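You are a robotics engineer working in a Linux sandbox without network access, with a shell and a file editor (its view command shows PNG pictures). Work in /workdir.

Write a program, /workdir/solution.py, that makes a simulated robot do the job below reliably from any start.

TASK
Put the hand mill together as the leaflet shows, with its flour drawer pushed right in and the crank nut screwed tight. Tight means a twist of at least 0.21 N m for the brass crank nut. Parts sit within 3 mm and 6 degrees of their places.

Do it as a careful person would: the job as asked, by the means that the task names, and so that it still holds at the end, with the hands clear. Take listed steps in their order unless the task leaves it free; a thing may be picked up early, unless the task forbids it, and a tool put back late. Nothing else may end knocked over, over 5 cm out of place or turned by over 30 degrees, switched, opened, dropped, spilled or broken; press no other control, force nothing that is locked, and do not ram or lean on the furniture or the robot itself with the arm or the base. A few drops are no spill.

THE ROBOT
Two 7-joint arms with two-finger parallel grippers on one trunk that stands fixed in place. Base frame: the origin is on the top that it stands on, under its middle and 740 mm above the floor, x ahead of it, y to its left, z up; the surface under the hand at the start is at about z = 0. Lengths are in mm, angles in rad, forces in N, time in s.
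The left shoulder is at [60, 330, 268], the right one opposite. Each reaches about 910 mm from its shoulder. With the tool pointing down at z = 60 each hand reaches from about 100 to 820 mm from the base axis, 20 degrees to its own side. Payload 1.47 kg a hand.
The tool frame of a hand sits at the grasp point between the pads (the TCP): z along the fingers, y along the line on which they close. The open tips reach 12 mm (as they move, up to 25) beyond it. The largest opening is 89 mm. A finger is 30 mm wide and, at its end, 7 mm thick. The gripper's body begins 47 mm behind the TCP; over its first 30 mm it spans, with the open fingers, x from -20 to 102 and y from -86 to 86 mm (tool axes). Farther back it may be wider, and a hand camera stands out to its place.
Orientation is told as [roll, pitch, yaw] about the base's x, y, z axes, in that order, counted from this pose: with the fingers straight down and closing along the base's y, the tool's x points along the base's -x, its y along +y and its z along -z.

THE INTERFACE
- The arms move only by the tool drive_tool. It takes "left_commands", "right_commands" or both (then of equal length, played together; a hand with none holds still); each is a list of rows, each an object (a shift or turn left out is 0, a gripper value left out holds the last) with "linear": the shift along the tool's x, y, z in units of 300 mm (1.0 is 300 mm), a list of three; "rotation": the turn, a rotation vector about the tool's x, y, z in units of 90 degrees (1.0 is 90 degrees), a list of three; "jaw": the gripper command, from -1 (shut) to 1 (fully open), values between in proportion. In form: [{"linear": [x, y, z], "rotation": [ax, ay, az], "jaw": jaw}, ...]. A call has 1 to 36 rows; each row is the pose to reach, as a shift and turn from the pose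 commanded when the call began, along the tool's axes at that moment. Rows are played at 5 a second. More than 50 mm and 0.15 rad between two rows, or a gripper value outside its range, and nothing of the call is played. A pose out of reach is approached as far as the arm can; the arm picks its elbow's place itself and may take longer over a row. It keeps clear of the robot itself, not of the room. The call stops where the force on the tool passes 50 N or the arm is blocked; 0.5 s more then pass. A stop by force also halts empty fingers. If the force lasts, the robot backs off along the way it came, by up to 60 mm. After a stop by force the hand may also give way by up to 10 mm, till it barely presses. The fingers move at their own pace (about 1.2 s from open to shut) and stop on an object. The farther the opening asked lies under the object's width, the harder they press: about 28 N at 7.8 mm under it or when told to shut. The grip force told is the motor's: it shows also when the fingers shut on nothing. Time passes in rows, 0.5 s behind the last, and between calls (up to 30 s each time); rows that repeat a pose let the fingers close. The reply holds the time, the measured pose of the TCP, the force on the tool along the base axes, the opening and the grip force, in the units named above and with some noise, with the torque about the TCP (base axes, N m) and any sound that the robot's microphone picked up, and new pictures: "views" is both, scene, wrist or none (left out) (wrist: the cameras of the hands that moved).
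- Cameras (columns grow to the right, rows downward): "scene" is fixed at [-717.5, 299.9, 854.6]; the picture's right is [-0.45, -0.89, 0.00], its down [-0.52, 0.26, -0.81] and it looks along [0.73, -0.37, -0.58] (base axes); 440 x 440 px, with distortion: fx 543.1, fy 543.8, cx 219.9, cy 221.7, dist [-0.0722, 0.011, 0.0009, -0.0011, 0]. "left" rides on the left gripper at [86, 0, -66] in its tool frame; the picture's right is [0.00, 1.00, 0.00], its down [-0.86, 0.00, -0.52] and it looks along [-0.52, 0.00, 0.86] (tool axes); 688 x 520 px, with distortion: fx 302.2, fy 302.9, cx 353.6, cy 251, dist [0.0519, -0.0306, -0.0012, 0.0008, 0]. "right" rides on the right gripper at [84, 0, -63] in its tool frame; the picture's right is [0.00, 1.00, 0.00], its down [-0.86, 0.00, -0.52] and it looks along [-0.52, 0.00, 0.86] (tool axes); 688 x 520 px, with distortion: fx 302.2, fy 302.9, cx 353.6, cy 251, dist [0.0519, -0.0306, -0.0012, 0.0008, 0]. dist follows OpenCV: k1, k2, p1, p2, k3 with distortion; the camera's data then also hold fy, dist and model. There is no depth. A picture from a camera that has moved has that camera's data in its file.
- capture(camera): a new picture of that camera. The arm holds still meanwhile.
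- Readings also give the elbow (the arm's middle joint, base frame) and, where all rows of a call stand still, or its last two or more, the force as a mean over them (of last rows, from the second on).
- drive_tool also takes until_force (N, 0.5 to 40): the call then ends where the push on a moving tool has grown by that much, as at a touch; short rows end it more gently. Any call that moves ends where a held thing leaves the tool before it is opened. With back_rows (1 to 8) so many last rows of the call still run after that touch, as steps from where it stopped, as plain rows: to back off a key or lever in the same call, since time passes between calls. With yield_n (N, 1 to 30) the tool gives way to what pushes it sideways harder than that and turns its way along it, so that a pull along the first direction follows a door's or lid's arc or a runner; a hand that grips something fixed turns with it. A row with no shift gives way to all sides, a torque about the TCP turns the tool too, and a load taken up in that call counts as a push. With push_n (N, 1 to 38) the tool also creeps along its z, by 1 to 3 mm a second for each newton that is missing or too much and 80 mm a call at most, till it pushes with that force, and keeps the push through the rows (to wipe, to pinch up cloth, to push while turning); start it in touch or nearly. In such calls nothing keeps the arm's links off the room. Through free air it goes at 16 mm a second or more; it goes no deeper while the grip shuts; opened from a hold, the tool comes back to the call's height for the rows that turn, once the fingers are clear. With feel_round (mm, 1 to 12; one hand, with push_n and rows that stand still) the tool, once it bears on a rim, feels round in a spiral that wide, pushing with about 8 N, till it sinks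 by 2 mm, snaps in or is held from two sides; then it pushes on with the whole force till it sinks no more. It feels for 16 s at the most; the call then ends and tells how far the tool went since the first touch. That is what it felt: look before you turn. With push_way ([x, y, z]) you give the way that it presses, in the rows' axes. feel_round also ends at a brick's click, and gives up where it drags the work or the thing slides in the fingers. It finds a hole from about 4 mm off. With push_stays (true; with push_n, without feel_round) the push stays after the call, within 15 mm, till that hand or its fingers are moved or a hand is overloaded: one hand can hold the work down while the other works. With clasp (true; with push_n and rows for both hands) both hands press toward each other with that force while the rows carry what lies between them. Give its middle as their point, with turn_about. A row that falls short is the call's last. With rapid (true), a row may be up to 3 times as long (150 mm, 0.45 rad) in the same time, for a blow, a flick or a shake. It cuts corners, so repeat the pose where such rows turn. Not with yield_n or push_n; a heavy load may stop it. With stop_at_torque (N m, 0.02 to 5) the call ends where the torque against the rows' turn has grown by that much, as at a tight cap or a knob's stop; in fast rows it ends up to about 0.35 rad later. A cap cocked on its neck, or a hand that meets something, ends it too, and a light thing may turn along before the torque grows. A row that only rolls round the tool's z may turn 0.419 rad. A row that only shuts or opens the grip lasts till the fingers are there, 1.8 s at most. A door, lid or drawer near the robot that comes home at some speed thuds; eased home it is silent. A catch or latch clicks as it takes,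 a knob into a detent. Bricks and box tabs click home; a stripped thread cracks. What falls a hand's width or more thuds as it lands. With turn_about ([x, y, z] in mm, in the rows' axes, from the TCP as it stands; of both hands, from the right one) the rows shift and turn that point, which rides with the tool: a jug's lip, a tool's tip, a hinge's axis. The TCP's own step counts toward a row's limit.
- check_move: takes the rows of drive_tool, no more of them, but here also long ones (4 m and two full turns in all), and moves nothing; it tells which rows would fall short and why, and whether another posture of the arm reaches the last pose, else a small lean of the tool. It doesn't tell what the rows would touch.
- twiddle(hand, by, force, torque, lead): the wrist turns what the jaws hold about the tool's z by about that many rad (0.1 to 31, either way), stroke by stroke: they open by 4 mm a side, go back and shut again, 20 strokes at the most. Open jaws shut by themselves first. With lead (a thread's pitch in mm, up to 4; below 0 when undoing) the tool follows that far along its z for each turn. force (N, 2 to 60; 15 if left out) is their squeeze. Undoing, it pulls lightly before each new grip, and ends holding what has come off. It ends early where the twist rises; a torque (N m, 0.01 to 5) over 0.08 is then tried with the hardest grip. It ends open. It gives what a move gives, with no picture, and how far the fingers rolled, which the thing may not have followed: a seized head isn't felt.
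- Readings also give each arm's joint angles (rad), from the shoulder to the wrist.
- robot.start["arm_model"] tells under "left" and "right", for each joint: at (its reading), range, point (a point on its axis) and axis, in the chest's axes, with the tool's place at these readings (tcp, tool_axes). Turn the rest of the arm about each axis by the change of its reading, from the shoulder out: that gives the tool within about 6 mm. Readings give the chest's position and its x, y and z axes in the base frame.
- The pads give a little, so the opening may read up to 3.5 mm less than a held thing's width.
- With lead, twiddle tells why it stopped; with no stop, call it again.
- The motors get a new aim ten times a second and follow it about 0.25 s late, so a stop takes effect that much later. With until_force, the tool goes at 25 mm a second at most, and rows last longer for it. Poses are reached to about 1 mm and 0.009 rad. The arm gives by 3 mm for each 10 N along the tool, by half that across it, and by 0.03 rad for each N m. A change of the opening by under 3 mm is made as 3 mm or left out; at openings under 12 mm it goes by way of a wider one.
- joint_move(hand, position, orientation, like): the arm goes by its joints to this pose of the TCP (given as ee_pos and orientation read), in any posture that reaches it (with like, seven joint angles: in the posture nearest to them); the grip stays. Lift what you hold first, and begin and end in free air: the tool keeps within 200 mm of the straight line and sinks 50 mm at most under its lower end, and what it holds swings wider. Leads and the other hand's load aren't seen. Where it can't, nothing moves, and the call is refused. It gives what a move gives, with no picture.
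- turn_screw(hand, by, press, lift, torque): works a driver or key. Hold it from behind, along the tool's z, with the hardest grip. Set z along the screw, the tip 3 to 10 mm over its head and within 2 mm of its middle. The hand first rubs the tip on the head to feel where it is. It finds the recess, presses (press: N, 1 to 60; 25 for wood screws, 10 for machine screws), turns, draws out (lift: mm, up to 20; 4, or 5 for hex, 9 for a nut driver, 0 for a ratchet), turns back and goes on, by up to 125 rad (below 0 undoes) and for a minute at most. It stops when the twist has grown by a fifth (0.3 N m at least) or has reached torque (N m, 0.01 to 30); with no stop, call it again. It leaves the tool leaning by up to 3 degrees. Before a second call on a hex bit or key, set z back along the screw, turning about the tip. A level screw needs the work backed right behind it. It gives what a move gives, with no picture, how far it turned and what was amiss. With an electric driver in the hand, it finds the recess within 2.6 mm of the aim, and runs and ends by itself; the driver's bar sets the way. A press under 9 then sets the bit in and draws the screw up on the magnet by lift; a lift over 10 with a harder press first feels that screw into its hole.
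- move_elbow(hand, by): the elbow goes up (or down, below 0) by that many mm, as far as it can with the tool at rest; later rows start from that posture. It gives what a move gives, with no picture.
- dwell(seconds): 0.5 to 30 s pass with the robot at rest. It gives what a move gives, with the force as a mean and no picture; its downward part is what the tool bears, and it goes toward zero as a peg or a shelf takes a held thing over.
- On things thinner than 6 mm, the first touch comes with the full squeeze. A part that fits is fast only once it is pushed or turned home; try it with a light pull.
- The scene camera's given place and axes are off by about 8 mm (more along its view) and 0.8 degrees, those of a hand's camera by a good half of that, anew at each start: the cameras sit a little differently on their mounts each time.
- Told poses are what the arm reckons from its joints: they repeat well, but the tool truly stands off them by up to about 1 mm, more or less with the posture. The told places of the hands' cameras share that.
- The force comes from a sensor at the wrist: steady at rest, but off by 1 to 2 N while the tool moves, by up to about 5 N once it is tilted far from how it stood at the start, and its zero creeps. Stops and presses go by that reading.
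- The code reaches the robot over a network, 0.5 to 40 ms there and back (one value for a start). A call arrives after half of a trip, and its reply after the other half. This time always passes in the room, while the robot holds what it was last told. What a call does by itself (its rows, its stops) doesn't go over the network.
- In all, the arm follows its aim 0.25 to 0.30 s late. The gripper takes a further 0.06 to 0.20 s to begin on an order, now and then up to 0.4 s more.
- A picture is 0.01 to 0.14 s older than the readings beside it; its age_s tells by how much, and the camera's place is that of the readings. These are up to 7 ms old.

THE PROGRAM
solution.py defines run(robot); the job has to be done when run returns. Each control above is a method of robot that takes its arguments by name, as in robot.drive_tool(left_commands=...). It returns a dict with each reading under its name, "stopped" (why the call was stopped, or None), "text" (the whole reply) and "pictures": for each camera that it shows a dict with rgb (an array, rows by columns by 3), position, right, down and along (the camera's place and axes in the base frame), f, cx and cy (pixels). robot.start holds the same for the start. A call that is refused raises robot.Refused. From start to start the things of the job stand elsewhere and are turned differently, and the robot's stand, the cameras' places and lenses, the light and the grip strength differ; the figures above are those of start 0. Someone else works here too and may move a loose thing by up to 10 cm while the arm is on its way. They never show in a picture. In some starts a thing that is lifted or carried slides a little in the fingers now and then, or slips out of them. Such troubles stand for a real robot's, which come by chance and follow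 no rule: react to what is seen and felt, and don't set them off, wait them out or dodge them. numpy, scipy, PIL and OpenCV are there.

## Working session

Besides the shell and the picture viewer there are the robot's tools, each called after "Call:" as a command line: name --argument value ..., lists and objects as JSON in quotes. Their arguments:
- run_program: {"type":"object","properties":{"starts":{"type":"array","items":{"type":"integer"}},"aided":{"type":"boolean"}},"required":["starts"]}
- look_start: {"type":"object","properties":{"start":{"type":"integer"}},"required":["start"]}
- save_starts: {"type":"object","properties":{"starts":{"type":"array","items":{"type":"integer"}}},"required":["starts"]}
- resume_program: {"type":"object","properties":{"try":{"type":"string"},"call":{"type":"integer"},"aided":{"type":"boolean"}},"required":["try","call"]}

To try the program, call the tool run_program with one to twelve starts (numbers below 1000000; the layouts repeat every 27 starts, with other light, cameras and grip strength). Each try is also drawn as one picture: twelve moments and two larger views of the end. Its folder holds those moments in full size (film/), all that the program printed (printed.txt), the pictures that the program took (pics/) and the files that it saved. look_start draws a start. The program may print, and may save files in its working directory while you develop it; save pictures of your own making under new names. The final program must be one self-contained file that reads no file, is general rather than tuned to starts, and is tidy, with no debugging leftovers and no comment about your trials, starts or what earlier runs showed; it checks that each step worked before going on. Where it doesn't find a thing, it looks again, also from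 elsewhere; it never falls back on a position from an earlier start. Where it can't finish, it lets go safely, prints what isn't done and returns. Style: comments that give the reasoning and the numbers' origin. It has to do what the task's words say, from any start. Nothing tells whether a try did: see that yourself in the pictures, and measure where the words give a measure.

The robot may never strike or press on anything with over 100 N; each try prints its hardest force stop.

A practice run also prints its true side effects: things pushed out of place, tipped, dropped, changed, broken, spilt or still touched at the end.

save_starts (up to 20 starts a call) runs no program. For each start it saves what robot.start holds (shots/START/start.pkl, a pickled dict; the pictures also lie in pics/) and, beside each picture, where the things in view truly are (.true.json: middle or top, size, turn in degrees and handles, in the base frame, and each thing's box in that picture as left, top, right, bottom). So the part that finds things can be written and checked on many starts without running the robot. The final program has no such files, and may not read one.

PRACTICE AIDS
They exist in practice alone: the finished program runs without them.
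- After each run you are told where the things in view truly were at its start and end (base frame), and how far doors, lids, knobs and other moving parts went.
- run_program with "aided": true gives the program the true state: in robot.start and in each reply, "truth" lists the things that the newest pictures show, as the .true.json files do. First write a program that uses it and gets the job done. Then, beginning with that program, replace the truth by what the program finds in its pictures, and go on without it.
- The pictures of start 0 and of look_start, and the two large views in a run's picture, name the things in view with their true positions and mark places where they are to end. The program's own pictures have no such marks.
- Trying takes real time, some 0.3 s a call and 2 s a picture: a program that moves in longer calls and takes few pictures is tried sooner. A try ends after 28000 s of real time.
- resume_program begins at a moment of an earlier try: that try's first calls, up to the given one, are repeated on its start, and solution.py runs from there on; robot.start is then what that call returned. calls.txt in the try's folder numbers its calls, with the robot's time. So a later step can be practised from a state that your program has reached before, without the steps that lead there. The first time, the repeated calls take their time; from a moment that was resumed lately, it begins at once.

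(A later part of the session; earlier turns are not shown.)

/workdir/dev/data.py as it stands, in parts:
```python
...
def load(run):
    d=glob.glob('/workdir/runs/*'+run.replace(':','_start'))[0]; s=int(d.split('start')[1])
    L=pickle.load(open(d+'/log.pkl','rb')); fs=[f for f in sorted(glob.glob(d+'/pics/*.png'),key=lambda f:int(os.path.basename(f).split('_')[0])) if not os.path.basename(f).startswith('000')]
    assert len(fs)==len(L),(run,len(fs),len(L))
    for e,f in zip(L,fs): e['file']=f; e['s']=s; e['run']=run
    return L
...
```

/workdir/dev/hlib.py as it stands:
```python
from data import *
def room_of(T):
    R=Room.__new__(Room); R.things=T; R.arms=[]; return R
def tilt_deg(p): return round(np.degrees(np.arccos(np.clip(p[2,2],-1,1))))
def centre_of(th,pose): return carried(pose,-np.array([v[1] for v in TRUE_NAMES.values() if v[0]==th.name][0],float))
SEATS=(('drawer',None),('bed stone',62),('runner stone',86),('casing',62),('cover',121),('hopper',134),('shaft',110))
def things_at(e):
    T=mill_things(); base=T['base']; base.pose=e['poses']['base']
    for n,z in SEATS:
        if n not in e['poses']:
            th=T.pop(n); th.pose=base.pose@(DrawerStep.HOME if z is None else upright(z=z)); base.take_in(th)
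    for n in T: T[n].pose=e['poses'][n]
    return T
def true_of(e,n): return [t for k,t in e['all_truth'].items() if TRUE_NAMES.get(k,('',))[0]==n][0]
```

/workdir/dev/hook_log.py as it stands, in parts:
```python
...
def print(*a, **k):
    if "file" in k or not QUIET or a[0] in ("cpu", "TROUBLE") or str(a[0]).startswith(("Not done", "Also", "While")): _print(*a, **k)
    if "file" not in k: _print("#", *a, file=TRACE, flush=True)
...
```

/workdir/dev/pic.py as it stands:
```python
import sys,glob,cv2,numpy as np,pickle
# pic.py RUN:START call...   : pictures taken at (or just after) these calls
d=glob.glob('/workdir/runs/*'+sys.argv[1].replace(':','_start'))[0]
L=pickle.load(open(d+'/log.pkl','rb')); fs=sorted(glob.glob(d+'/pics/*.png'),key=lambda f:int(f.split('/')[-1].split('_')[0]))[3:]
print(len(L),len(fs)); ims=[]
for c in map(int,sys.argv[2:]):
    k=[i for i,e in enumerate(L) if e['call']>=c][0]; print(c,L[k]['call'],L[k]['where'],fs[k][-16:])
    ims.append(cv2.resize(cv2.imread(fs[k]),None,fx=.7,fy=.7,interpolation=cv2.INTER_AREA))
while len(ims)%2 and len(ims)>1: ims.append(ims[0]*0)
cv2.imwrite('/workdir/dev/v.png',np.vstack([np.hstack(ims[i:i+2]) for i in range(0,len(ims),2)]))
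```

```bash
cd /workdir/dev; cat > t_x.py <<'EOF'
from hlib import *
for s,fin in ((140,95),(141,24),(142,65),(143,112)):
    L=load(f'046:{s}'); print(s,'final crank',fin)
    for e in L:
        if e['where']=='look_at_nut':
            t={x['name']:x for x in e['truth']}
            oth=[n for n in e['q'] if n!=e['arm']][0]
            print(' ',e['call'],'crank',t.get('mill crank',{}).get('yaw'),'nut',t.get('brass crank nut',{}).get('yaw'),t.get('brass crank nut',{}).get('centre'),'shaft',t.get('drive shaft',{}).get('yaw'))
EOF
python3 t_x.py; for s in 140 141 142 143; do grep "go<_finish2" ../runs/046_start$s/trace.txt | head -1 | cut -c1-120; done; python3 pic.py 046:142 407 355 371
```

```text
140 final crank 95
  356 crank 169.0 nut 55.0 [376.0, -342.0, 248.0] shaft 79.0
  358 crank 169.0 nut 55.0 [376.0, -342.0, 248.0] shaft 79.0
  371 crank 169.0 nut 55.0 [376.0, -342.0, 248.0] shaft 79.0
  379 crank 137.0 nut -13.0 [376.0, -343.0, 248.0] shaft 47.0
  396 crank 134.0 nut -23.0 [375.0, -342.0, 248.0] shaft 44.0
  398 crank 134.0 nut -23.0 [375.0, -342.0, 248.0] shaft 44.0
  406 crank 55.0 nut -102.0 [376.0, -343.0, 248.0] shaft -35.0
  408 crank 55.0 nut -102.0 [376.0, -343.0, 248.0] shaft -35.0
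  416 crank -133.0 nut 69.0 [377.0, -343.0, 248.0] shaft 136.0
  418 crank -133.0 nut 69.0 [377.0, -343.0, 248.0] shaft 136.0
  426 crank 71.0 nut -86.0 [377.0, -343.0, 248.0] shaft -19.0
  438 crank 71.0 nut -86.0 [377.0, -343.0, 248.0] shaft -19.0
141 final crank 24
  329 crank -20.0 nut 102.0 [284.0, -364.0, 248.0] shaft 70.0
  331 crank -20.0 nut 102.0 [284.0, -364.0, 248.0] shaft 70.0
  339 crank 175.0 nut -86.0 [284.0, -365.0, 248.0] shaft -95.0
  342 crank 175.0 nut -86.0 [284.0, -365.0, 248.0] shaft -95.0
  350 crank 92.0 nut -168.0 [284.0, -365.0, 248.0] shaft -178.0
  359 crank 92.0 nut -168.0 [284.0, -365.0, 248.0] shaft -178.0
  375 crank 66.0 nut 133.0 [284.0, -364.0, 248.0] shaft 156.0
  377 crank 66.0 nut 133.0 [284.0, -364.0, 248.0] shaft 156.0
  385 crank -122.0 nut -55.0 [284.0, -365.0, 248.0] shaft -32.0
  387 crank -122.0 nut -55.0 [284.0, -365.0, 248.0] shaft -32.0
  395 crank -157.0 nut -90.0 [284.0, -365.0, 248.0] shaft -67.0
  397 crank -157.0 nut -90.0 [284.0, -365.0, 248.0] shaft -67.0
  405 crank 13.0 nut 81.0 [284.0, -364.0, 248.0] shaft 103.0
  414 crank 13.0 nut 81.0 [284.0, -364.0, 248.0] shaft 103.0
142 final crank 65
  315 crank 63.0 nut -155.0 [286.0, -131.0, 248.0] shaft 63.0
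  317 crank 63.0 nut -155.0 [286.0, -131.0, 248.0] shaft 63.0
  325 crank -119.0 nut 22.0 [285.0, -132.0, 248.0] shaft -119.0
  327 crank -119.0 nut 22.0 [285.0, -132.0, 248.0] shaft -119.0
  335 crank 131.0 nut -89.0 [286.0, -132.0, 248.0] shaft 131.0
  343 crank 131.0 nut -89.0 [286.0, -132.0, 248.0] shaft 131.0
  351 crank 106.0 nut -141.0 [286.0, -131.0, 248.0] shaft 106.0
  353 crank 106.0 nut -141.0 [286.0, -131.0, 248.0] shaft 106.0
  368 crank 105.0 nut 174.0 [286.0, -131.0, 248.0] shaft 104.0
  370 crank 105.0 nut 174.0 [286.0, -131.0, 248.0] shaft 104.0
  378 crank -29.0 nut 40.0 [286.0, -132.0, 248.0] shaft -30.0
  380 crank -29.0 nut 40.0 [286.0, -132.0, 248.0] shaft -30.0
  388 crank 142.0 nut -149.0 [286.0, -132.0, 248.0] shaft 142.0
  390 crank 142.0 nut -149.0 [286.0, -132.0, 248.0] shaft 142.0
  398 crank 42.0 nut 111.0 [286.0, -132.0, 248.0] shaft 42.0
  407 crank 42.0 nut 111.0 [286.0, -132.0, 248.0] shaft 42.0
143 final crank 112
  493 crank 2.0 nut 55.0 [452.0, -187.0, 248.0] shaft -178.0
  495 crank 2.0 nut 55.0 [452.0, -187.0, 248.0] shaft -178.0
  503 crank 173.0 nut -134.0 [452.0, -187.0, 248.0] shaft -7.0
  513 crank 173.0 nut -134.0 [452.0, -187.0, 248.0] shaft -7.0
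  521 crank 149.0 nut 171.0 [451.0, -188.0, 248.0] shaft -31.0
  523 crank 149.0 nut 171.0 [451.0, -188.0, 248.0] shaft -31.0
  538 crank 147.0 nut 128.0 [451.0, -187.0, 248.0] shaft -33.0
  540 crank 147.0 nut 128.0 [451.0, -187.0, 248.0] shaft -33.0
  548 crank 111.0 nut 92.0 [451.0, -187.0, 248.0] shaft -70.0
  550 crank 111.0 nut 92.0 [451.0, -187.0, 248.0] shaft -70.0
  558 crank 82.0 nut 63.0 [451.0, -187.0, 248.0] shaft -98.0
  568 crank 82.0 nut 63.0 [451.0, -187.0, 248.0] shaft -98.0
  570 crank 82.0 nut 63.0 [451.0, -187.0, 248.0] shaft -98.0
436 t=883.9 l play<straight<go<_finish2 8  aim [ 342.6 -271.2  268.3] off [ 0.6  0.1 -0.2] [ 1.  2. -2.] F [ 0.2 -0.3 -0
412 t=821.7 l play<straight<go<_finish2 8  aim [ 337.4 -309.7  267.8] off [-0.7  0.3 -0.3] [-0. -0.  0.] F [-0.5 -0.7 -0
405 t=817.9 l play<straight<go<_finish2 8  aim [292.2 -55.  269.5] off [-1.   0.2 -0.4] [ 2. -4. -3.] F [-0.1  0.  -0.6]
566 t=1073.0 l play<straight<go<_finish2 8  aim [ 402.2 -125.3  268.7] off [-0.  -0.1  0.1] [ 1. -0.  2.] F [ 0.9 -2.8  
72 72
407 407 look_at_nut cs/452_right.png
355 368 look_at_nut cs/411_right.png
371 378 look_at_nut cs/422_right.png
```

```bash
cd /workdir/dev; ls; cat build.sh; wc -l src/*.py; sed -n 500,660p src/60_job.py
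```

```text
build.sh
bundle.pkl
bundle.py
col.npy
common.py
data.py
ddata.py
e.py
e1.py
e2.py
e3.py
e4.py
ed.py
evid.py
hlib.py
hook_aid.py
hook_bias.py
hook_body.py
hook_drag.py
hook_drop.py
hook_inject.py
hook_log.py
hook_meet.py
hook_over.py
hook_survey.py
hook_undo.py
inj.sh
k0.py
kin0.py
lay.py
lay.txt
lay0.png
lay1.png
lg.py
mont.py
nod.py
over.sh
p0.txt
p1.txt
pic.py
plot.py
rect.py
scenes0.png
scenes1.png
scenes2.png
sim.py
sim2.py
slips.py
sph.py
sph2.py
src
src_t
src_v1
src_v10
src_v11
src_v12
src_v13
src_v2
src_v3
src_v4
src_v5
src_v6
src_v7
src_v8
src_v9
t_24.py
t_8.py
t_a.py
t_aim.py
t_b.py
t_body.py
t_cal.py
t_cam.py
t_col.py
t_col2.py
t_d.py
t_d1.py
t_d2.py
t_d3.py
t_d4.py
t_dr.py
t_drag.py
t_e.py
t_e2.py
t_f.py
t_fing.py
t_flip.py
t_flip2.py
t_flip3.py
t_h.py
t_hunt.py
t_hunt2.py
t_hunt3.py
t_hunt4.py
t_m2.py
t_meet.py
t_nod2.py
t_nut.py
t_on.py
t_on_mill.py
t_over.py
t_p2.py
t_p3.py
t_p4.py
t_path.py
t_path2.py
t_plan.py
t_pr.py
t_prep.py
t_s1.py
t_sh.py
t_sh2.py
t_sh3.py
t_slid.py
t_stud.py
t_thru.py
t_top.py
t_top2.py
t_top3.py
t_und.py
t_wall.py
t_x.py
t_z.py
tr.sh
tri.py
truthmap.py
tt.sh
v.png
v2.png
xlib.py
#!/bin/bash
# build.sh [hook files...]
cd /workdir; cat dev/src/*.py > solution.py
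for h in "$@"; do cat dev/hook_$h.py >> solution.py; done
python3 -m py_compile solution.py && wc -l solution.py
   172 src/00_head.py
   141 src/10_kin.py
   148 src/20_parts.py
    97 src/22_mill.py
   127 src/30_view.py
   135 src/32_fit.py
    98 src/34_find.py
   149 src/36_hunt.py
   397 src/40_move.py
   341 src/50_room.py
   176 src/55_plan.py
   121 src/57_right.py
   838 src/60_job.py
  2940 total
        arm, way = self.go_to_push(drawer)
        before = self.mill.pose
        self.measure_mill(arm.look())
        way = [self.mill.pose @ inverse(before) @ pose for pose in way]
        arm.go(way[0])
        if not arm.straight(way[1], 4, until_force=TOUCH):
            raise Trouble("the fingers met something in front of the drawer", drawer)
        inward = self.mill.pose[:3, 1]
        if arm.straight(way[2], 2 * CREEP, until_force=TOUCH):
            arm.straight(pose_of(10 * inward) @ way[3], CREEP, until_force=TOUCH)
        stopped_at, end = arm.tool, inverse(self.mill.pose) @ way[3]
        arm.go(pose_of(-6 * inward) @ arm.aim)
        arm.go(raised(arm.aim, 55))
        view = arm.look()
        self.measure_mill(view)
        beyond = (inverse(self.mill.pose) @ stopped_at - end)[1, 3] - 3
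        home = self.mill.pose @ DrawerStep.HOME
        drawer.pose = home @ upright(y=min(beyond, 0))
        seen = self.room.measure([view], drawer, deviations=[1, 3, 1, 0.005, 0.005, 0.01])
        # Either measure may be 2 mm off; a drawer that keeps stopping that near is at its stop.
        doubt = 1.5 + 0.7 * self.near_misses
        self.near_misses += abs(beyond) < 8
        if not (abs(beyond - 1) < 1.5 + doubt or (seen and apart(drawer.pose, home) < doubt)):
            raise Trouble("the drawer is not right in", None if seen else drawer)
        drawer.pose = home

    # --- The nut -----------------------------------------------------------------------------

    def look_at_nut(self, arm, wrist):
        """Measures nut and crank from above, with the last joint at this angle. Tells how far
        the nut stands over its seat."""
        nut, crank = self.things["nut"], self.things["crank"]
        for other_angle in (0, 1.5, -1.5):
            arm.travel(np.r_[self.over_nut[:6], np.clip(wrist + other_angle, -2.9, 2.9)])
            view = arm.look()
            self.measure_mill(view)
            # The crank may have turned along to anywhere, so it hides nothing as yet.
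            crank.pose, yaw = None, yaw_of(crank.pose)
            found = self.room.measure([view], nut, [moves(z=9, step=0.5)], [3, 3, 3, 0.01, 0.01, 1e-3])
            crank.pose = upright(*nut.pose[:2, 3], self.mill.pose[2, 3] + 228, yaw)
            if found and self.find_crank_turn(view):
                if other_angle:
                    arm.travel(np.r_[self.over_nut[:6], wrist])
                return nut.pose[2, 3] - self.mill.pose[2, 3] - NUT_DOWN
        raise Trouble("the nut and the crank cannot be made out", nut)

    def find_crank_turn(self, view):
        crank = self.things["crank"]
        before, options = crank.pose, []
        for turned in equal_turns(12):
            crank.pose = before @ turned
            sighting, poses = self.room.sighting(view, crank), crank.pose @ moves(yaw=0.27, turn=0.0175)
            if len(sighting.edges):
                options += zip(sighting.strength(poses) / len(sighting.edges) ** 0.5, poses)
        crank.pose = max(options, key=first, default=(0, before))[1]
        return self.room.measure([view], crank, deviations=[1, 1, 1, 0.04, 0.04, 0.1])

    def on_nut(self, arm):
        """Lowers the open fingers round the nut."""
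        x, y, z = self.things["nut"].pose[:3, 3]
        tool = upright(x, y, z, yaw_of(arm.aim @ DOWN)) @ ON_NUT.tool(0, 0)
        arm.go(raised(tool, 22), 10)
        if not arm.straight(tool, 3, until_force=TOUCH):
            raise Trouble("the fingers met something beside the nut")

    def off_nut(self, arm):
        arm.grip(ON_NUT.opening)
        arm.go(raised(arm.aim, 45), 12)

    def spin_nut(self, arm, to_go):
        """Once the nut is down, it only takes the crank round with it, which does no harm."""
        angle = 2 * np.pi * (to_go / PITCH + 0.7)
        for _ in range(4):
            reply = arm.call("twiddle", arm.aim, hand=arm.name, by=min(angle, 31), torque=0.15, lead=PITCH)
            arm.aim = arm.tool
            angle -= reply["fingers rolled"]
            if reply["stopped"] or angle < 1:
                break
        self.things["nut"].pose = upright(*arm.tool[:2, 3], self.mill.pose[2, 3] + NUT_DOWN)
        self.off_nut(arm)

    def turn_nut(self, arm, by, per_row, torque):
        """One clockwise stroke; tells whether the twist rose to the torque."""
        self.on_nut(arm)
        arm.grip(0)
        if abs(arm.opening - ON_NUT.width) > 3.5:
            raise Trouble("the fingers did not close on the nut")
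        angles = np.linspace(0, by, int(by / per_row) + 2)[1:]
        reply = arm.play([arm.aim @ upright(yaw=angle) for angle in angles], stop_at_torque=torque)
        self.off_nut(arm)
        return "torque" in (reply["stopped"] or "")

    def run_nut_down(self, arm):
        for _ in range(4):
            to_go = self.look_at_nut(arm, 0)
            if to_go < 1.5:
                return
            self.on_nut(arm)
            self.spin_nut(arm, to_go)
        raise Trouble("the nut does not run down its thread")

    def turn_crank_to(self, arm, yaw, within):
        """By the nut, and clockwise only, which cannot loosen it."""
        for _ in range(6):
            by = (yaw_of(self.things["crank"].pose) - yaw + within) % (2 * np.pi) - within
            if by < within:
                return
            by = min(by - 0.01, 3.3)
            self.look_at_nut(arm, -by / 2)
            self.turn_nut(arm, by, 0.12, 0.2)
            self.look_at_nut(arm, by / 2)
        raise Trouble("the crank does not turn")

    def tighten(self, arm, stop):
        """Crank, shaft and runner turn at 0.07 N m, so the other hand has to stop the crank."""
        helper = self.room.other(arm)
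        _, posture, way, bearing = stop
        self.turn_crank_to(arm, bearing + 0.75, 0.2)
        helper.grip(0)
        helper.travel(posture)
        try:
            helper.go(way[1], 8)
            for torque in (0.3, 0.3, 0.3, 0.24, 0.24):
                # The stop pushes the crank sideways; the pads take that best when they face that way.
                facing = arm.q[6] + yaw_of(arm.tool @ DOWN) - bearing - 0.4
                self.look_at_nut(arm, wrap(facing + 0.5, np.pi) - 0.5)
                if self.turn_nut(arm, 1.2, 0.035, torque):
                    return
            raise Trouble("the nut is down, but could not be tightened")
        finally:
            helper.go(way[0], 12)
            helper.travel(helper.home)
            self.room.last_arm = arm

    def plan_screwing(self):
        """(arm, its posture over the nut, the other hand's plan for stopping the crank)"""
        axis, options = upright(*self.things["crank"].pose[:3, 3]), []
        for arm in self.room.arms:
            x, y, _ = axis[:3, 3] - arm.shoulder
            tool = axis @ upright(z=57, yaw=np.arctan2(y, x) + np.pi) @ ON_NUT.tool(0, 0)
            postures = arm.postures(tool)
            cost = arm.strain(postures) + [0.5 * joint_distance(np.r_[arm.q[:6], q[6]], q) for q in postures]
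            for k in np.argsort(cost)[:60:4]:
                stop = self.can_screw(arm, postures[k]) and self.planner.crank_stop(self.room.other(arm), axis, turning(postures[k]))
                if stop:
                    options.append((cost[k] + stop[0], arm, postures[k], stop))
                    break
        if not options:
            raise Trouble("the hands cannot both get at the crank")
        return min(options, key=first)[1:]

    def finish_nut(self):
        arm, self.over_nut, stop = self.plan_screwing()
        self.room.make_way_for(arm)
        arm.hold = ON_NUT
        arm.grip(ON_NUT.opening)
        self.run_nut_down(arm)
        self.tighten(arm, stop)
        self.look_at_nut(arm, arm.q[6])
        self.turn_crank_to(arm, yaw_of(self.mill.pose), 0.05)
```

```bash
cd /workdir/dev; cat hook_undo.py; cat src/40_move.py
```

```text
_tighten = Job.tighten
def _tighten2(self, arm, stop):
    self.the_stop = arm, stop
    _tighten(self, arm, stop)
Job.tighten = _tighten2
_finish = Job.finish_nut
def _finish2(self):
    _finish(self)
    arm, stop = self.the_stop; helper = self.room.other(arm); _, posture, way, bearing = stop
    self.turn_crank_to(arm, bearing - 0.8, 0.2)
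    helper.grip(0); helper.travel(posture); helper.go(way[1], 8)
    facing = arm.q[6] + yaw_of(arm.tool @ DOWN) - bearing + 0.4
    self.look_at_nut(arm, wrap(facing - 0.5, np.pi) + 0.5)
    self.on_nut(arm); arm.grip(0); m0 = arm.moment.copy()
    r = arm.play([arm.aim @ upright(yaw=-a) for a in np.linspace(0, 1.0, 36)[1:]], stop_at_torque=0.12)
    out = [round(float((arm.moment - m0)[2]), 2)]
    for _ in range(40):
        a = arm.aim @ upright(yaw=-0.012); arm.play([a]); arm.aim = a; out.append(round(float((arm.moment - m0)[2]), 2))
    print("TROUBLE", "undo", r["stopped"] and "stop", out)
    self.off_nut(arm); helper.go(way[0], 12); helper.travel(helper.home)
Job.finish_nut = _finish2


# ---------------------------------------------------------------------------------------------
# Keeping clear, and moving
# ---------------------------------------------------------------------------------------------
OPEN = 88.8  # the largest opening
TRAVEL_SLACK = 15.0  # kept on top of all margins while an arm goes by its joints
CARRY_LEG = 90.0  # a move by the joints takes a second or so: a load then goes at 0.1 m/s
SWEEP = np.array([450, 450, 300, 350, 150, 200, 60.0])  # roughly, mm of arm moved per rad


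def outline_points(solids, corners=None):
    """Points round the foot and the top of solids: enough to tell whether they would touch."""
    points = []
    for pose, (a, b, half_height, radius) in solids:
        if radius:
            angles = np.linspace(0, 2 * np.pi, corners or (10 if radius > 15 else 4), endpoint=False)
            rim = radius * np.c_[np.cos(angles), np.sin(angles)]
        else:
            rim = [(x, y) for x in np.linspace(-a, a, 2 + int(a / 12))
                   for y in np.linspace(-b, b, 2 + int(b / 12)) if abs(x) == a or abs(y) == b]
        points += [carried(pose, np.array([(x, y, z) for x, y in rim]))
                   for z in (-half_height, half_height)]
    return np.concatenate(points)


class Clearance:
    """Tells the slack of one arm: its least distance from anything, less the margin for it.

    The margins follow the models' accuracy: fingers and things are known to a millimetre or two,
    the links' spheres to about 10 mm, the wall to about 15 mm.
    """

    def __init__(self, arm, opening, load=(), skip=(), load_skip=None, other_q=None):
        """load: solids that the hand holds, in tool axes. skip: things left out. load_skip: things
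        that the load is meant to meet; given this, it may meet the table, too. other_q: postures
        of the other arm to keep clear of, instead of its present one."""
        self.arm = arm
        room = arm.room
        hand = hand_spheres(opening)
        points = outline_points(load) if load else np.zeros((0, 3))
        self.hand = np.r_[hand, np.c_[points, np.zeros(len(points))]]
        self.radius = np.r_[LINKS[:, 4], self.hand[:, 3]]
        self.grown = self.radius + np.select([self.radius > 40, self.radius > 10], [10, 3], 0.5)
        is_load = self.radius == 0
        self.on_table = np.where(is_load & (load_skip is not None), -np.inf, self.grown)
        solids = MAST + room.unknown
        margins, names = [6.0] * len(solids), [""] * len(solids)
        for name, thing in room.things.items():
            if name not in skip and thing.pose is not None and thing is not arm.load:
                solids += placed(room.pose_now(thing), thing.solids)
                margins += [thing.margin] * len(thing.solids)
                names += [name] * len(thing.solids)
        self.solids = Solids(solids)
        self.allowance = (self.grown[:, None] + margins).astype(np.float32)
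        self.allowance[np.ix_(is_load, np.isin(names, list(load_skip or ())))] = -np.inf
        other = room.other(arm)
        centres, radii = other.spheres(other.q if other_q is None else other_q, hand_spheres(other.opening))
        self.other = centres.reshape(-1, 3)
        # The robot itself stops the arms when their links' spheres are still 20 mm apart.
        self.other_radius = np.resize(radii + 14 * (radii > 40), len(self.other))
        self.walls = room.walls
        link = np.r_[LINKS[:, 0], np.full(len(self.hand), 6)]
        self.moving = np.arange(len(link)) >= 5  # the first five spheres are the fixed pedestal
        outer = (link == 6) & (self.radius != 7) & ~is_load  # the spheres inside the pads add nothing
        # The robot itself keeps the hand 22 mm off the pedestal and upper arm.
        self.own_pairs = [(np.flatnonzero(outer), np.flatnonzero(link <= 1), 24),
                          (np.flatnonzero(np.isin(link, (4, 5)) | is_load), np.flatnonzero(link <= 1), 8),
                          (np.flatnonzero(outer | is_load), np.flatnonzero(np.isin(link, (2, 3))), 8)]

    def surroundings(self, centres, which):
        """The chosen spheres' slacks toward each solid, the table, each wall and the other arm."""
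        grown = self.grown[which, None]
        to_other = (cdist(centres.reshape(-1, 3), self.other) - self.other_radius).min(1)
        slacks = [self.solids.distance(centres) - self.allowance[which],
                  centres[..., 2:] - self.on_table[which, None],
                  -(centres[..., :2] @ self.walls[:, :2].T + self.walls[:, 2]) - grown - 15,
                  to_other.reshape(len(centres), -1, 1) - grown - 8]
        return [each.min(1) for each in slacks]

    def of_hand(self, tools):
        centres = np.array([carried(tool, self.hand[:, :3]) for tool in tools])
        return np.hstack(self.surroundings(centres, slice(len(LINKS), None))).min(1)

    def is_among_things(self, tool):
        """Whether the hand or its load reaches into anything that stands in the room."""
        return self.surroundings(carried(tool, self.hand[None, :, :3]), slice(len(LINKS), None))[0].min() < -2

    def slacks(self, q):
        """A row for each posture, with a column for each thing that the arm might touch."""
        centres, _ = self.arm.spheres(q, self.hand)
        slacks = self.surroundings(centres[:, self.moving], self.moving)
        for far, near, margin in self.own_pairs:
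            gaps = np.linalg.norm(centres[:, far, None] - centres[:, None, near], axis=-1)
            gaps -= self.radius[far, None] + self.radius[near] + margin
            slacks.append(gaps.min((1, 2))[:, None])
        return np.hstack(slacks)

    def of_postures(self, q):
        return self.slacks(q).min(1)

    def best_posture(self, tools):
        """(cost, posture) to begin with for going straight through the poses, or None.

        In straight moves the arm changes its joints as little as it can, so each posture is
        followed by the nearest one at the next pose.
        """
        steps = [tools[0]]
        for goal in tools[1:]:
            steps += between(steps[-1], goal, 35, 0.3)
        if self.of_hand(steps).min() < 0:
            return None
        trail = []
        for tool in steps:
            options = self.arm.postures(tool)
            if not len(options):
                return None
            trail.append(options[cdist(trail[-1], options).argmin(1)] if trail else options)
        trail = np.stack(trail, 1)
        trail = trail[np.abs(np.diff(trail, axis=1)).max((1, 2), initial=0) < 0.45]
        cost = self.arm.strain(trail).max(1, initial=0)
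        order = np.argsort(cost)
        for begin in range(0, len(order), 24):
            batch = order[begin:begin + 24:2]
            slack = self.of_postures(trail[batch].reshape(-1, 7)).reshape(len(batch), -1).min(1)
            if slack.max() >= 0:
                total = np.where(slack >= 0, cost[batch] + 4 / (slack + 2).clip(2, 20), np.inf)
                return total.min(), trail[batch[total.argmin()], 0]
        return None


class Journey:
    """Finds postures between which an arm can go by its joints, from one posture to another."""

    def __init__(self, clearance, start, goal, slack):
        self.clearance, self.arm, self.slack = clearance, clearance.arm, slack
        self.ends = np.array([start, goal])
        # An end that lies within one thing's margin is no excuse for entering another's.
        slacks = clearance.slacks(self.ends)
        self.end_slacks = np.minimum(slacks, slacks.min(1, keepdims=True).clip(0))

    def spare(self, q):
        """The slack asked for tapers toward the ends, which may lie close to things."""
        near = cdist(q * SWEEP, self.ends * SWEEP)[..., None]
        asked = np.minimum((self.end_slacks - 0.5 + 0.002 * self.slack * near).min(1), self.slack)
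        return (self.clearance.slacks(q) - asked).min(1)

    @staticmethod
    def steps(a, b):
        return np.linspace(a, b, 3 + int(np.abs((b - a) * SWEEP).sum() / 25))

    def toll(self, a, b):
        """What a leg costs on top of its length."""
        q = self.steps(a, b)
        if self.spare(q[2::5]).min() < 0 or self.spare(q).min() < 0:
            return np.inf
        # A load is best carried no more tilted than it is at the ends.
        tilts = np.arccos(-self.arm.frames(np.r_[self.ends, q])[1][:, 6, 2, 2].clip(-1, 1))
        return 2500 * max(0.0, tilts.max() - tilts[:2].max() - 0.25) if self.arm.load else 0.0

    def shortest(self, nodes):
        """The best route over way points, or None; a leg is tested only once a route wants it."""
        nodes = np.r_[self.ends, nodes[self.spare(nodes) >= 0]]
        length = cdist(nodes * SWEEP, nodes * SWEEP)
        cost, tested = length + length ** 2 / 3000 + 60, set()
        for _ in range(500):
            total, before = dijkstra(cost, indices=0, return_predecessors=True)
            if not np.isfinite(total[1]):
                break
            route = [1]
            while route[0]:
                route.insert(0, before[route[0]])
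            legs = [leg for leg in zip(route, route[1:]) if leg not in tested]
            if not legs:
                return list(nodes[route])
            for a, b in legs:
                tested |= {(a, b), (b, a)}
                cost[a, b] = cost[b, a] = cost[a, b] + self.toll(nodes[a], nodes[b])
        return None

    def grow(self, tree, toward):
        """Adds a branch to a tree (a list of routes), as far as it is free; tells whether it got there."""
        route = tree[cdist([toward * SWEEP], [each[-1] * SWEEP for each in tree]).argmin()]
        q = self.steps(route[-1], toward)
        free = 1
        while free < len(q) and self.spare(q[free:free + 3]).min() >= 0:
            free += 3
        if free > 1:
            tree.append(route + [q[:free][-1]])
        return free >= len(q)

    def explore(self, nodes):
        """For narrow ways: trees grow from both ends toward random postures till they meet."""
        trees, random = [[[end]] for end in self.ends], self.arm.random
        for count in range(1500):
            one, other = trees[count % 2], trees[1 - count % 2]
            middle = one[random.integers(len(one))][-1] if count % 4 < 2 else random.choice(nodes)
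            size = len(one)
            self.grow(one, np.clip(middle + random.normal(0, 0.25, 7), self.arm.low + 0.1, self.arm.high - 0.1))
            if len(one) > size and self.grow(other, one[-1][-1]):
                route = trees[0][-1] + trees[1][-1][-2::-1]
                return self.shortest(np.array(route[1:-1])) or route
        return None

    def route(self):
        if self.toll(*self.ends) == 0:
            return list(self.ends)
        nodes = self.arm.way_points(*self.ends)
        return self.shortest(nodes) or (self.explore(nodes) if self.slack < TRAVEL_SLACK else None)


def between(start, goal, step, turn):
    """Evenly spaced poses on the straight way from start to goal, without start."""
    six = six_of(inverse(start) @ goal)
    count = int(max(np.linalg.norm(six[:3]) / step, np.linalg.norm(six[3:]) / turn)) + 1
    return [start @ small_move(six * k / count) for k in range(1, count + 1)]


class Arm(Build):
    """One arm with its hand: readings and moves."""

    def __init__(self, name, robot, room):
        super().__init__(name, robot.start)
        self.robot, self.room = robot, room
        self.random = np.random.default_rng(1)
        self.load = self.hold = None  # the thing in the hand, and the grip on it
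        self.read(robot.start)
        self.aim = self.tool  # the commanded pose, from which rows count
        self.home = self.q  # where it waits while the other arm works
        self.mount = np.zeros(6)
        self.camera = inverse(self.tool) @ told_pose(robot.start["pictures"][name])

    def read(self, reply):
        turn = Rotation.from_euler("xyz", reply[self.name + "_orientation"]).as_matrix()
        self.tool = pose_of(reply[self.name + "_ee_pos"], turn) @ DOWN
        self.q = np.array(reply[self.name + "_joint angles"]) * self.signs
        self.opening = reply[self.name + "_grip_width"]
        self.force = np.array(reply[self.name + "_contact_force"])
        self.moment = np.array(reply[self.name + "_moment"])

    def call(self, control, aim, **arguments):
        """Runs a control that is meant to leave the commanded pose at aim."""
        reply = getattr(self.robot, control)(**arguments)
        self.room.last_arm = self
        for arm in self.room.arms:
            arm.read(reply)
        # Readings scatter by up to 1.5 mm about the commanded pose, so the aim is the better guess
        # of it, unless the call ended elsewhere. A touch puts the tool off it, too.
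        went_there = is_near(self.tool, aim, *((6, 0.06) if "until_force" in arguments else (2, 0.02)))
        self.aim = aim if went_there and not reply["stopped"] and "push_n" not in arguments else self.tool
        told = "held thing left" in (reply["stopped"] or "")
        for arm in self.room.arms:
            # A shaft that slides may be caught again by its square, or by its 7 mm stud.
            if arm.load and (arm.opening < 5 if arm.load.name == "shaft" else told or arm.opening < arm.hold.width - 6):
                thing = arm.unload()
                raise Trouble(f"the {thing.name} slipped out of the fingers", thing)
        return reply

    def pads(self):
        """The middle of the pads' hold, in the held thing's axes."""
        return inverse(self.load.in_hand) @ upright(z=finger_reach(self.hold.width) - 6)

    def unload(self):
        thing = self.load
        thing.pose = self.tool @ thing.in_hand
        thing.in_hand = self.load = None
        return thing

    def play(self, poses, opening=None, **options):
        rows = []
        for pose in poses:
            six = six_of(inverse(self.aim) @ pose)
            rows.append({"linear": (six[:3] / 300).tolist(),
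                         "rotation": (six[3:] / (np.pi / 2)).tolist()})
            if opening is not None:
                rows[-1]["jaw"] = float(np.clip(2 * opening / OPEN - 1, -1, 1))
        return self.call("drive_tool", poses[-1], **{self.name + "_commands": rows}, **options)

    def press(self, poses, force, **options):
        """Goes through the poses while it pushes straight down."""
        self.play(poses, push_n=force, push_way=(self.aim[:3, :3].T @ [0, 0, -1]).tolist(), **options)

    def straight(self, goal, step=25, **options):
        """Goes straight to a pose at step mm a row. Tells whether it got there unstopped."""
        poses = between(self.aim, goal, step, 0.12)
        for rows in (poses[begin:begin + 36] for begin in range(0, len(poses), 36)):
            if self.play(rows, **options)["stopped"]:
                return False
            if not is_near(self.tool, rows[-1], 12, 0.15):
                raise Trouble(f"the {self.name} arm could not follow its way")
        return True

    def go(self, goal, step=25):
        """A straight move through free air."""
        if not self.straight(goal, step):
            raise Trouble(f"the {self.name} hand was held up on its way")

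    def grip(self, opening):
        aim = self.aim
        self.play([aim], opening)
        self.aim = aim

    def view_of(self, picture):
        # A picture comes without readings, but with the place of its camera.
        tool = told_pose(picture) @ inverse(self.camera)
        return View(picture, tool, self.mount, self.room.robot_spheres())

    def look(self):
        return self.view_of(self.robot.capture(camera=self.name)["pictures"][self.name])

    def clearance(self):
        """For the arm as it is now. A load may slide on the way, so it also counts as hanging lower."""
        hangs = [upright(z=sag) @ self.load.in_hand for sag in (0, 15)] if self.load else []
        load = [solid for pose in hangs for solid in placed(pose, self.load.solids)]
        return Clearance(self, self.opening, load)

    def rise(self, height):
        """Backs straight up, till hand and load are out of things and over that height, or room runs out."""
        clearance = self.clearance()
        lowest = (carried(self.aim, clearance.hand[:, :3])[:, 2] - clearance.hand[:, 3]).min()
        q, by = self.q, 0
        slack = min(clearance.of_postures(q[None])[0], 0)
        while by < max(height - lowest, 45) or (by < 150 and clearance.is_among_things(raised(self.aim, by))):
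            options = self.postures(raised(self.aim, by + 15))
            q = options[cdist([q], options).argmin()] if len(options) else None
            # At first the fingers may still be round a thing.
            if q is None or (by >= 60 and clearance.of_postures(q[None])[0] < slack):
                break
            by += 15
        self.play(between(self.aim, raised(self.aim, by), 12, 1), until_force=15)

    def way_points(self, start, goal):
        """Postures to travel by: above both ends, and scattered over the arm's reach."""
        found = []
        for end in (start, goal):
            for height in (30, 70, 120, 180, 250):
                options = self.postures(raised(self.tool_at(end), height))
                found += list(options[np.argsort(cdist([end], options)[0])[:1]])
        while len(found) < 170:
            place = self.random.uniform([-150, -650, -100], [650, 650, 170]) + self.shoulder
            options = self.postures(upright(*place, self.random.uniform(0, 7)) @ DOWN)
            if len(options):
                # Mostly easy postures, but some like those at the ends, should these be odd.
                like = (start, goal, None, None)[len(found) % 4]
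                cost = (self.strain(options * [1, 1, 1, 1, 1, 1, 0]) if like is None
                        else cdist([like[:6]], options[:, :6])[0])
                q = options[cost.argmin()]
                share = np.linalg.norm((q - [start, goal])[:, :6] * SWEEP[:6], axis=1) + 1
                q[6] = (start[6] * share[1] + goal[6] * share[0]) / share.sum()
                q[6] = np.clip(q[6] + self.random.normal(0, 0.4), -2.8, 2.8)
                found.append(q)
        # Postures round the direct way, for where the arm has to change its build on the way.
        nearby = np.linspace(start, goal, 60) + self.random.normal(0, 0.3, (60, 7))
        return np.r_[found, nearby[self.room_to_limits(nearby).min(1) > 0.1]]

    def try_travel(self, goal):
        """Goes to a posture by the joints, round all that is known to be in the way."""
        if self.clearance().is_among_things(self.aim):
            self.rise(0)
        for _ in range(3):
            routes = (Journey(self.clearance(), self.q, goal, slack).route() for slack in (TRAVEL_SLACK, 6))
            route = next(filter(None, routes), None)
            if not route:
                break
            # With the upper arm upright, two joints share one axis and may end otherwise than asked.
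            if (all(self.leg(a, b) for a, b in zip(route, route[1:]))
                    or is_near(self.tool, self.tool_at(goal), 3, 0.03)):
                return True
        return False

    def travel(self, goal):
        if not self.try_travel(goal):
            raise Trouble(f"the {self.name} arm found no free way")

    def leg(self, start, goal):
        """joint_move takes another posture where the tool would stray 200 mm from the straight
        line or sink by 50 mm, so a leg is halved till it keeps well within that."""
        q = np.linspace(start, goal, 9)
        places = self.frames(q)[0][:, 6]
        stray = np.linalg.norm(places - np.linspace(places[0], places[-1], 9), axis=1).max()
        sink = places[[0, -1], 2].min() - places[:, 2].min()
        hurried = self.load and np.linalg.norm(places[-1] - places[0]) > CARRY_LEG
        if stray > 80 or sink > 20 or np.abs(goal - start)[:6].max() > 1.2 or hurried:
            return self.leg(start, q[4]) and self.leg(q[4], goal)
        tool = self.tool_at(goal)
        turn = (tool @ DOWN)[:3, :3]
        yaw = np.arctan2(turn[1, 0], turn[0, 0])
        rest = rot_z(-yaw) @ turn
        angles = np.array([np.arctan2(-rest[1, 2], rest[1, 1]), np.arctan2(-rest[2, 0], rest[0, 0]), yaw])
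        try:
            reply = self.call("joint_move", tool, hand=self.name, position=tool[:3, 3].tolist(),
                              orientation=angles.tolist(), like=(goal * self.signs).tolist())
        except self.robot.Refused:
            return False
        if reply["stopped"]:
            raise Trouble(f"the {self.name} arm met something on its way")
        return np.abs(self.q - goal).max() < 0.3
```

```bash
cd /workdir; ls; ls -d */ | head; cat dev/hlib.py | head -60; cat dev/tt.sh; cat dev/hook_log.py; cat dev/t_x.py
```

```text
__pycache__
dev
pics
runs
shots
solution.py
start0
__pycache__/
dev/
pics/
runs/
shots/
start0/
from data import *
def room_of(T):
    R=Room.__new__(Room); R.things=T; R.arms=[]; return R
def tilt_deg(p): return round(np.degrees(np.arccos(np.clip(p[2,2],-1,1))))
def centre_of(th,pose): return carried(pose,-np.array([v[1] for v in TRUE_NAMES.values() if v[0]==th.name][0],float))
SEATS=(('drawer',None),('bed stone',62),('runner stone',86),('casing',62),('cover',121),('hopper',134),('shaft',110))
def things_at(e):
    T=mill_things(); base=T['base']; base.pose=e['poses']['base']
    for n,z in SEATS:
        if n not in e['poses']:
            th=T.pop(n); th.pose=base.pose@(DrawerStep.HOME if z is None else upright(z=z)); base.take_in(th)
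    for n in T: T[n].pose=e['poses'][n]
    return T
def true_of(e,n): return [t for k,t in e['all_truth'].items() if TRUE_NAMES.get(k,('',))[0]==n][0]
#!/bin/bash
# tt.sh RUN:START from to [width]: calls in that range, legs left out unless stopped
d=$(ls -d /workdir/runs/*${1/:/_start}); awk -v a=$2 -v b=$3 '/^[0-9]+ t=/{n=$1} n>=a && n<=b' $d/trace.txt | grep -v "TEXT" | awk '!/leg</ || /stopped/' | sed -E "s/'push_way': \[[^]]*\]//; s/ +/ /g; s/play<straight<//; s/\{'until_force': [0-9.]+\}//; s/ t=[0-9.]+//" | cut -c1-${4:-200}


# ======================= dev hooks (not in the final program) =======================
import pickle as _pickle, sys as _sys, time as _time, traceback as _tb
np.set_printoptions(suppress=True, precision=2, linewidth=160)
LOG = []
TRUTH = {}
class _Robot:
    def __init__(self, robot):
        self._r = robot; self.start = robot.start; self.Refused = robot.Refused; self.n = 0; self.pics = 0
        self._note(robot.start)
    def _note(self, reply):
        for t in reply.get("truth") or []: TRUTH[t["name"]] = t
    def __getattr__(self, name):
        def f(**k):
            self.n += 1
            try:
                r = getattr(self._r, name)(**k)
            except self.Refused as e:
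                print(f"  [{self.n}] {name} REFUSED {e}"); raise
            self._note(r)
            self.last = r
            return r
        return f
TRACE = open("trace.txt", "w")
_call = Arm.call
def _call2(self, control, aim, **k):
    try:
        return _call(self, control, aim, **k)
    finally:
        r = self.robot.last
        opts = {a: b for a, b in k.items() if not a.endswith("commands") and a not in ("hand", "position", "orientation", "like")}
        rows = k.get(self.name + "_commands", [])
        off = six_of(inverse(aim) @ self.tool)
        known = ("text", "truth", "pictures", "arm_model", "t", "stopped")
        extra = {a: b for a, b in r.items() if not a.startswith(("left_", "right_", "chest", "stopped ", "left joints", "right joints")) and a not in known}
        stop = (r.get("stopped") or "").replace("the force on the tool changed by as much as was asked; the commanded pose now lies on the row's line, as far along as the tool got", "touch")
        fr = _sys._getframe(1); chain = []
        while fr and len(chain) < 4 and fr.f_code.co_name != "run":
            chain.append(fr.f_code.co_name); fr = fr.f_back
        print(self.robot.n, f"t={r.get('t')}", self.name[0], "<".join(chain), len(rows), opts or "", "aim", aim[:3, 3].round(1), "off", off[:3].round(1), (off[3:] * 1000).round(), "F", self.force, "M", self.moment, "w", self.opening, stop, extra or "", file=TRACE, flush=True)
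        if "push_n" in k or control == "twiddle": print("   TEXT", " | ".join(l for l in r["text"].splitlines() if not l.startswith(("left_", "right_", "chest", "truth")))[:900], file=TRACE, flush=True)
Arm.call = _call2
_print = print
def print(*a, **k):
    if "file" in k or not QUIET or a[0] in ("cpu", "TROUBLE") or str(a[0]).startswith(("Not done", "Also", "While")): _print(*a, **k)
    if "file" not in k: _print("#", *a, file=TRACE, flush=True)
QUIET = True
_look = Arm.look
def _look2(self):
    r = self.robot.capture(camera=self.name); pic = r["pictures"][self.name]
    self.robot.pics += 1
    fr = _sys._getframe(1)
    LOG.append(dict(call=self.robot.n, arm=self.name, where=fr.f_code.co_name, line=fr.f_lineno, pic={k: v for k, v in pic.items() if k != "rgb"}, png=cv2.imencode(".png", np.asarray(pic["rgb"], np.uint8))[1] if SAVE_PICS else None,
                    truth=r.get("truth"), all_truth=dict(TRUTH), q={a.name: a.q for a in self.room.arms}, opening={a.name: a.opening for a in self.room.arms}, tool=self.tool, camera=self.camera,
                    mount=self.mount.copy(), poses={n: t.pose for n, t in self.room.things.items()}, load=self.load and (self.load.name, self.load.in_hand)))
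    return self.view_of(pic)
Arm.look = _look2
SAVE_PICS = False
_measure = Room.measure
def _measure2(self, views, thing, *a, **k):
    before = thing.pose, thing.in_hand
    share = _measure(self, views, thing, *a, **k)
    who = _sys._getframe(1).f_code.co_name
    if who not in ("locate", "find_perched", "locate_fallen"):
        d = six_of(thing.in_hand @ inverse(before[1]) if thing.held else inverse(before[0]) @ thing.pose)
        print("  m", who, thing.name, round(float(share), 2), d[:3].round(1), d[3:].round(2))
    return share
Room.measure = _measure2
def _truth_err(thing):
    t = [t for t in TRUTH.values() if TRUE_NAMES.get(t["name"], ("",))[0] == thing.name]
    if not t or thing.pose is None: return None
    c = carried(thing.pose, -np.array(TRUE_NAMES[t[0]["name"]][1], float))
    return f"""err {(c - t[0]["centre"]).round()} tilt {round(np.degrees(np.arccos(np.clip(thing.pose[2, 2], -1, 1))))}/{t[0]["tilt"]}"""
_find = Room.find
def _find2(self, things, *a, **k):
    try: return _find(self, things, *a, **k)
    finally:
        for th in things: print("  found", th.name, None if th.pose is None else th.pose[:3, 3].round(), _truth_err(th))
Room.find = _find2
_recover = Job.recover
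def _recover2(self, lost):
    were = set(lost) - {None}
    try: return _recover(self, lost)
    finally:
        for th in were: print("TROUBLE", "-> ", th.name, None if th.pose is None else th.pose[:3, 3].round(), _truth_err(th), "call", self.room.robot.n)
Job.recover = _recover2
TRUE_NAMES={'hand mill base':('base',(0,20,-49)),'flour drawer':('drawer',(0,-20,-20)),'grey bed stone':('bed stone',(0,0,-12)),'beige runner stone':('runner stone',(0,0,-20)),
 'stone casing':('casing',(0,0,-33)),'mill cover':('cover',(0,0,-13.5)),'blue hopper':('hopper',(0,0,-30)),'drive shaft':('shaft',(0,0,-72)),'mill crank':('crank',(-4.5,0,-23)),
 'brass crank nut':('nut',(0,0,-8.5)),'mill leaflet':('leaflet',(0,0,-132.5)),'shaft holder':('holder',(0,0,-20))}
def true_poses(truth):
    out={}
    for t in truth:
        if t['name'] in TRUE_NAMES:
            n,o=TRUE_NAMES[t['name']]
            p=upright(*t['centre'],np.radians(t['yaw']))@upright(*o)
            if abs(p[2,3])<1.1: p[2,3]=0
            out[n]=p
    return out
_run = run
def run(robot):
    t = _time.process_time()
    rb = _Robot(robot)
    try:
        _run(rb)
    except BaseException:
        _tb.print_exc(file=TRACE); _print(_tb.format_exc().splitlines()[-1])
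    finally:
        _pickle.dump(LOG, open("log.pkl", "wb"))
        print("cpu", round(_time.process_time() - t), "calls", rb.n, "pics", rb.pics, "MB", __import__("resource").getrusage(0).ru_maxrss // 1000)
_give_up = Job.give_up
def _give_up2(self, trouble):
    _tb.print_exc(file=TRACE)
    if not isinstance(trouble, Trouble): _print(_tb.format_exc()[-700:])
    _give_up(self, trouble)
Job.give_up = _give_up2
def _spy(name):
    f = getattr(Job, name)
    def g(self, *a, **k):
        r = f(self, *a, **k); print("  spy", name, getattr(a[-1], "name", ""), np.round(r, 1) if isinstance(r, float) else ""); return r
    setattr(Job, name, g)
for _n in ("lower", "look_at_nut"): _spy(_n)
from hlib import *
for s,fin in ((140,95),(141,24),(142,65),(143,112)):
    L=load(f'046:{s}'); print(s,'final crank',fin)
    for e in L:
        if e['where']=='look_at_nut':
            t={x['name']:x for x in e['truth']}
            oth=[n for n in e['q'] if n!=e['arm']][0]
            print(' ',e['call'],'crank',t.get('mill crank',{}).get('yaw'),'nut',t.get('brass crank nut',{}).get('yaw'),t.get('brass crank nut',{}).get('centre'),'shaft',t.get('drive shaft',{}).get('yaw'))
```

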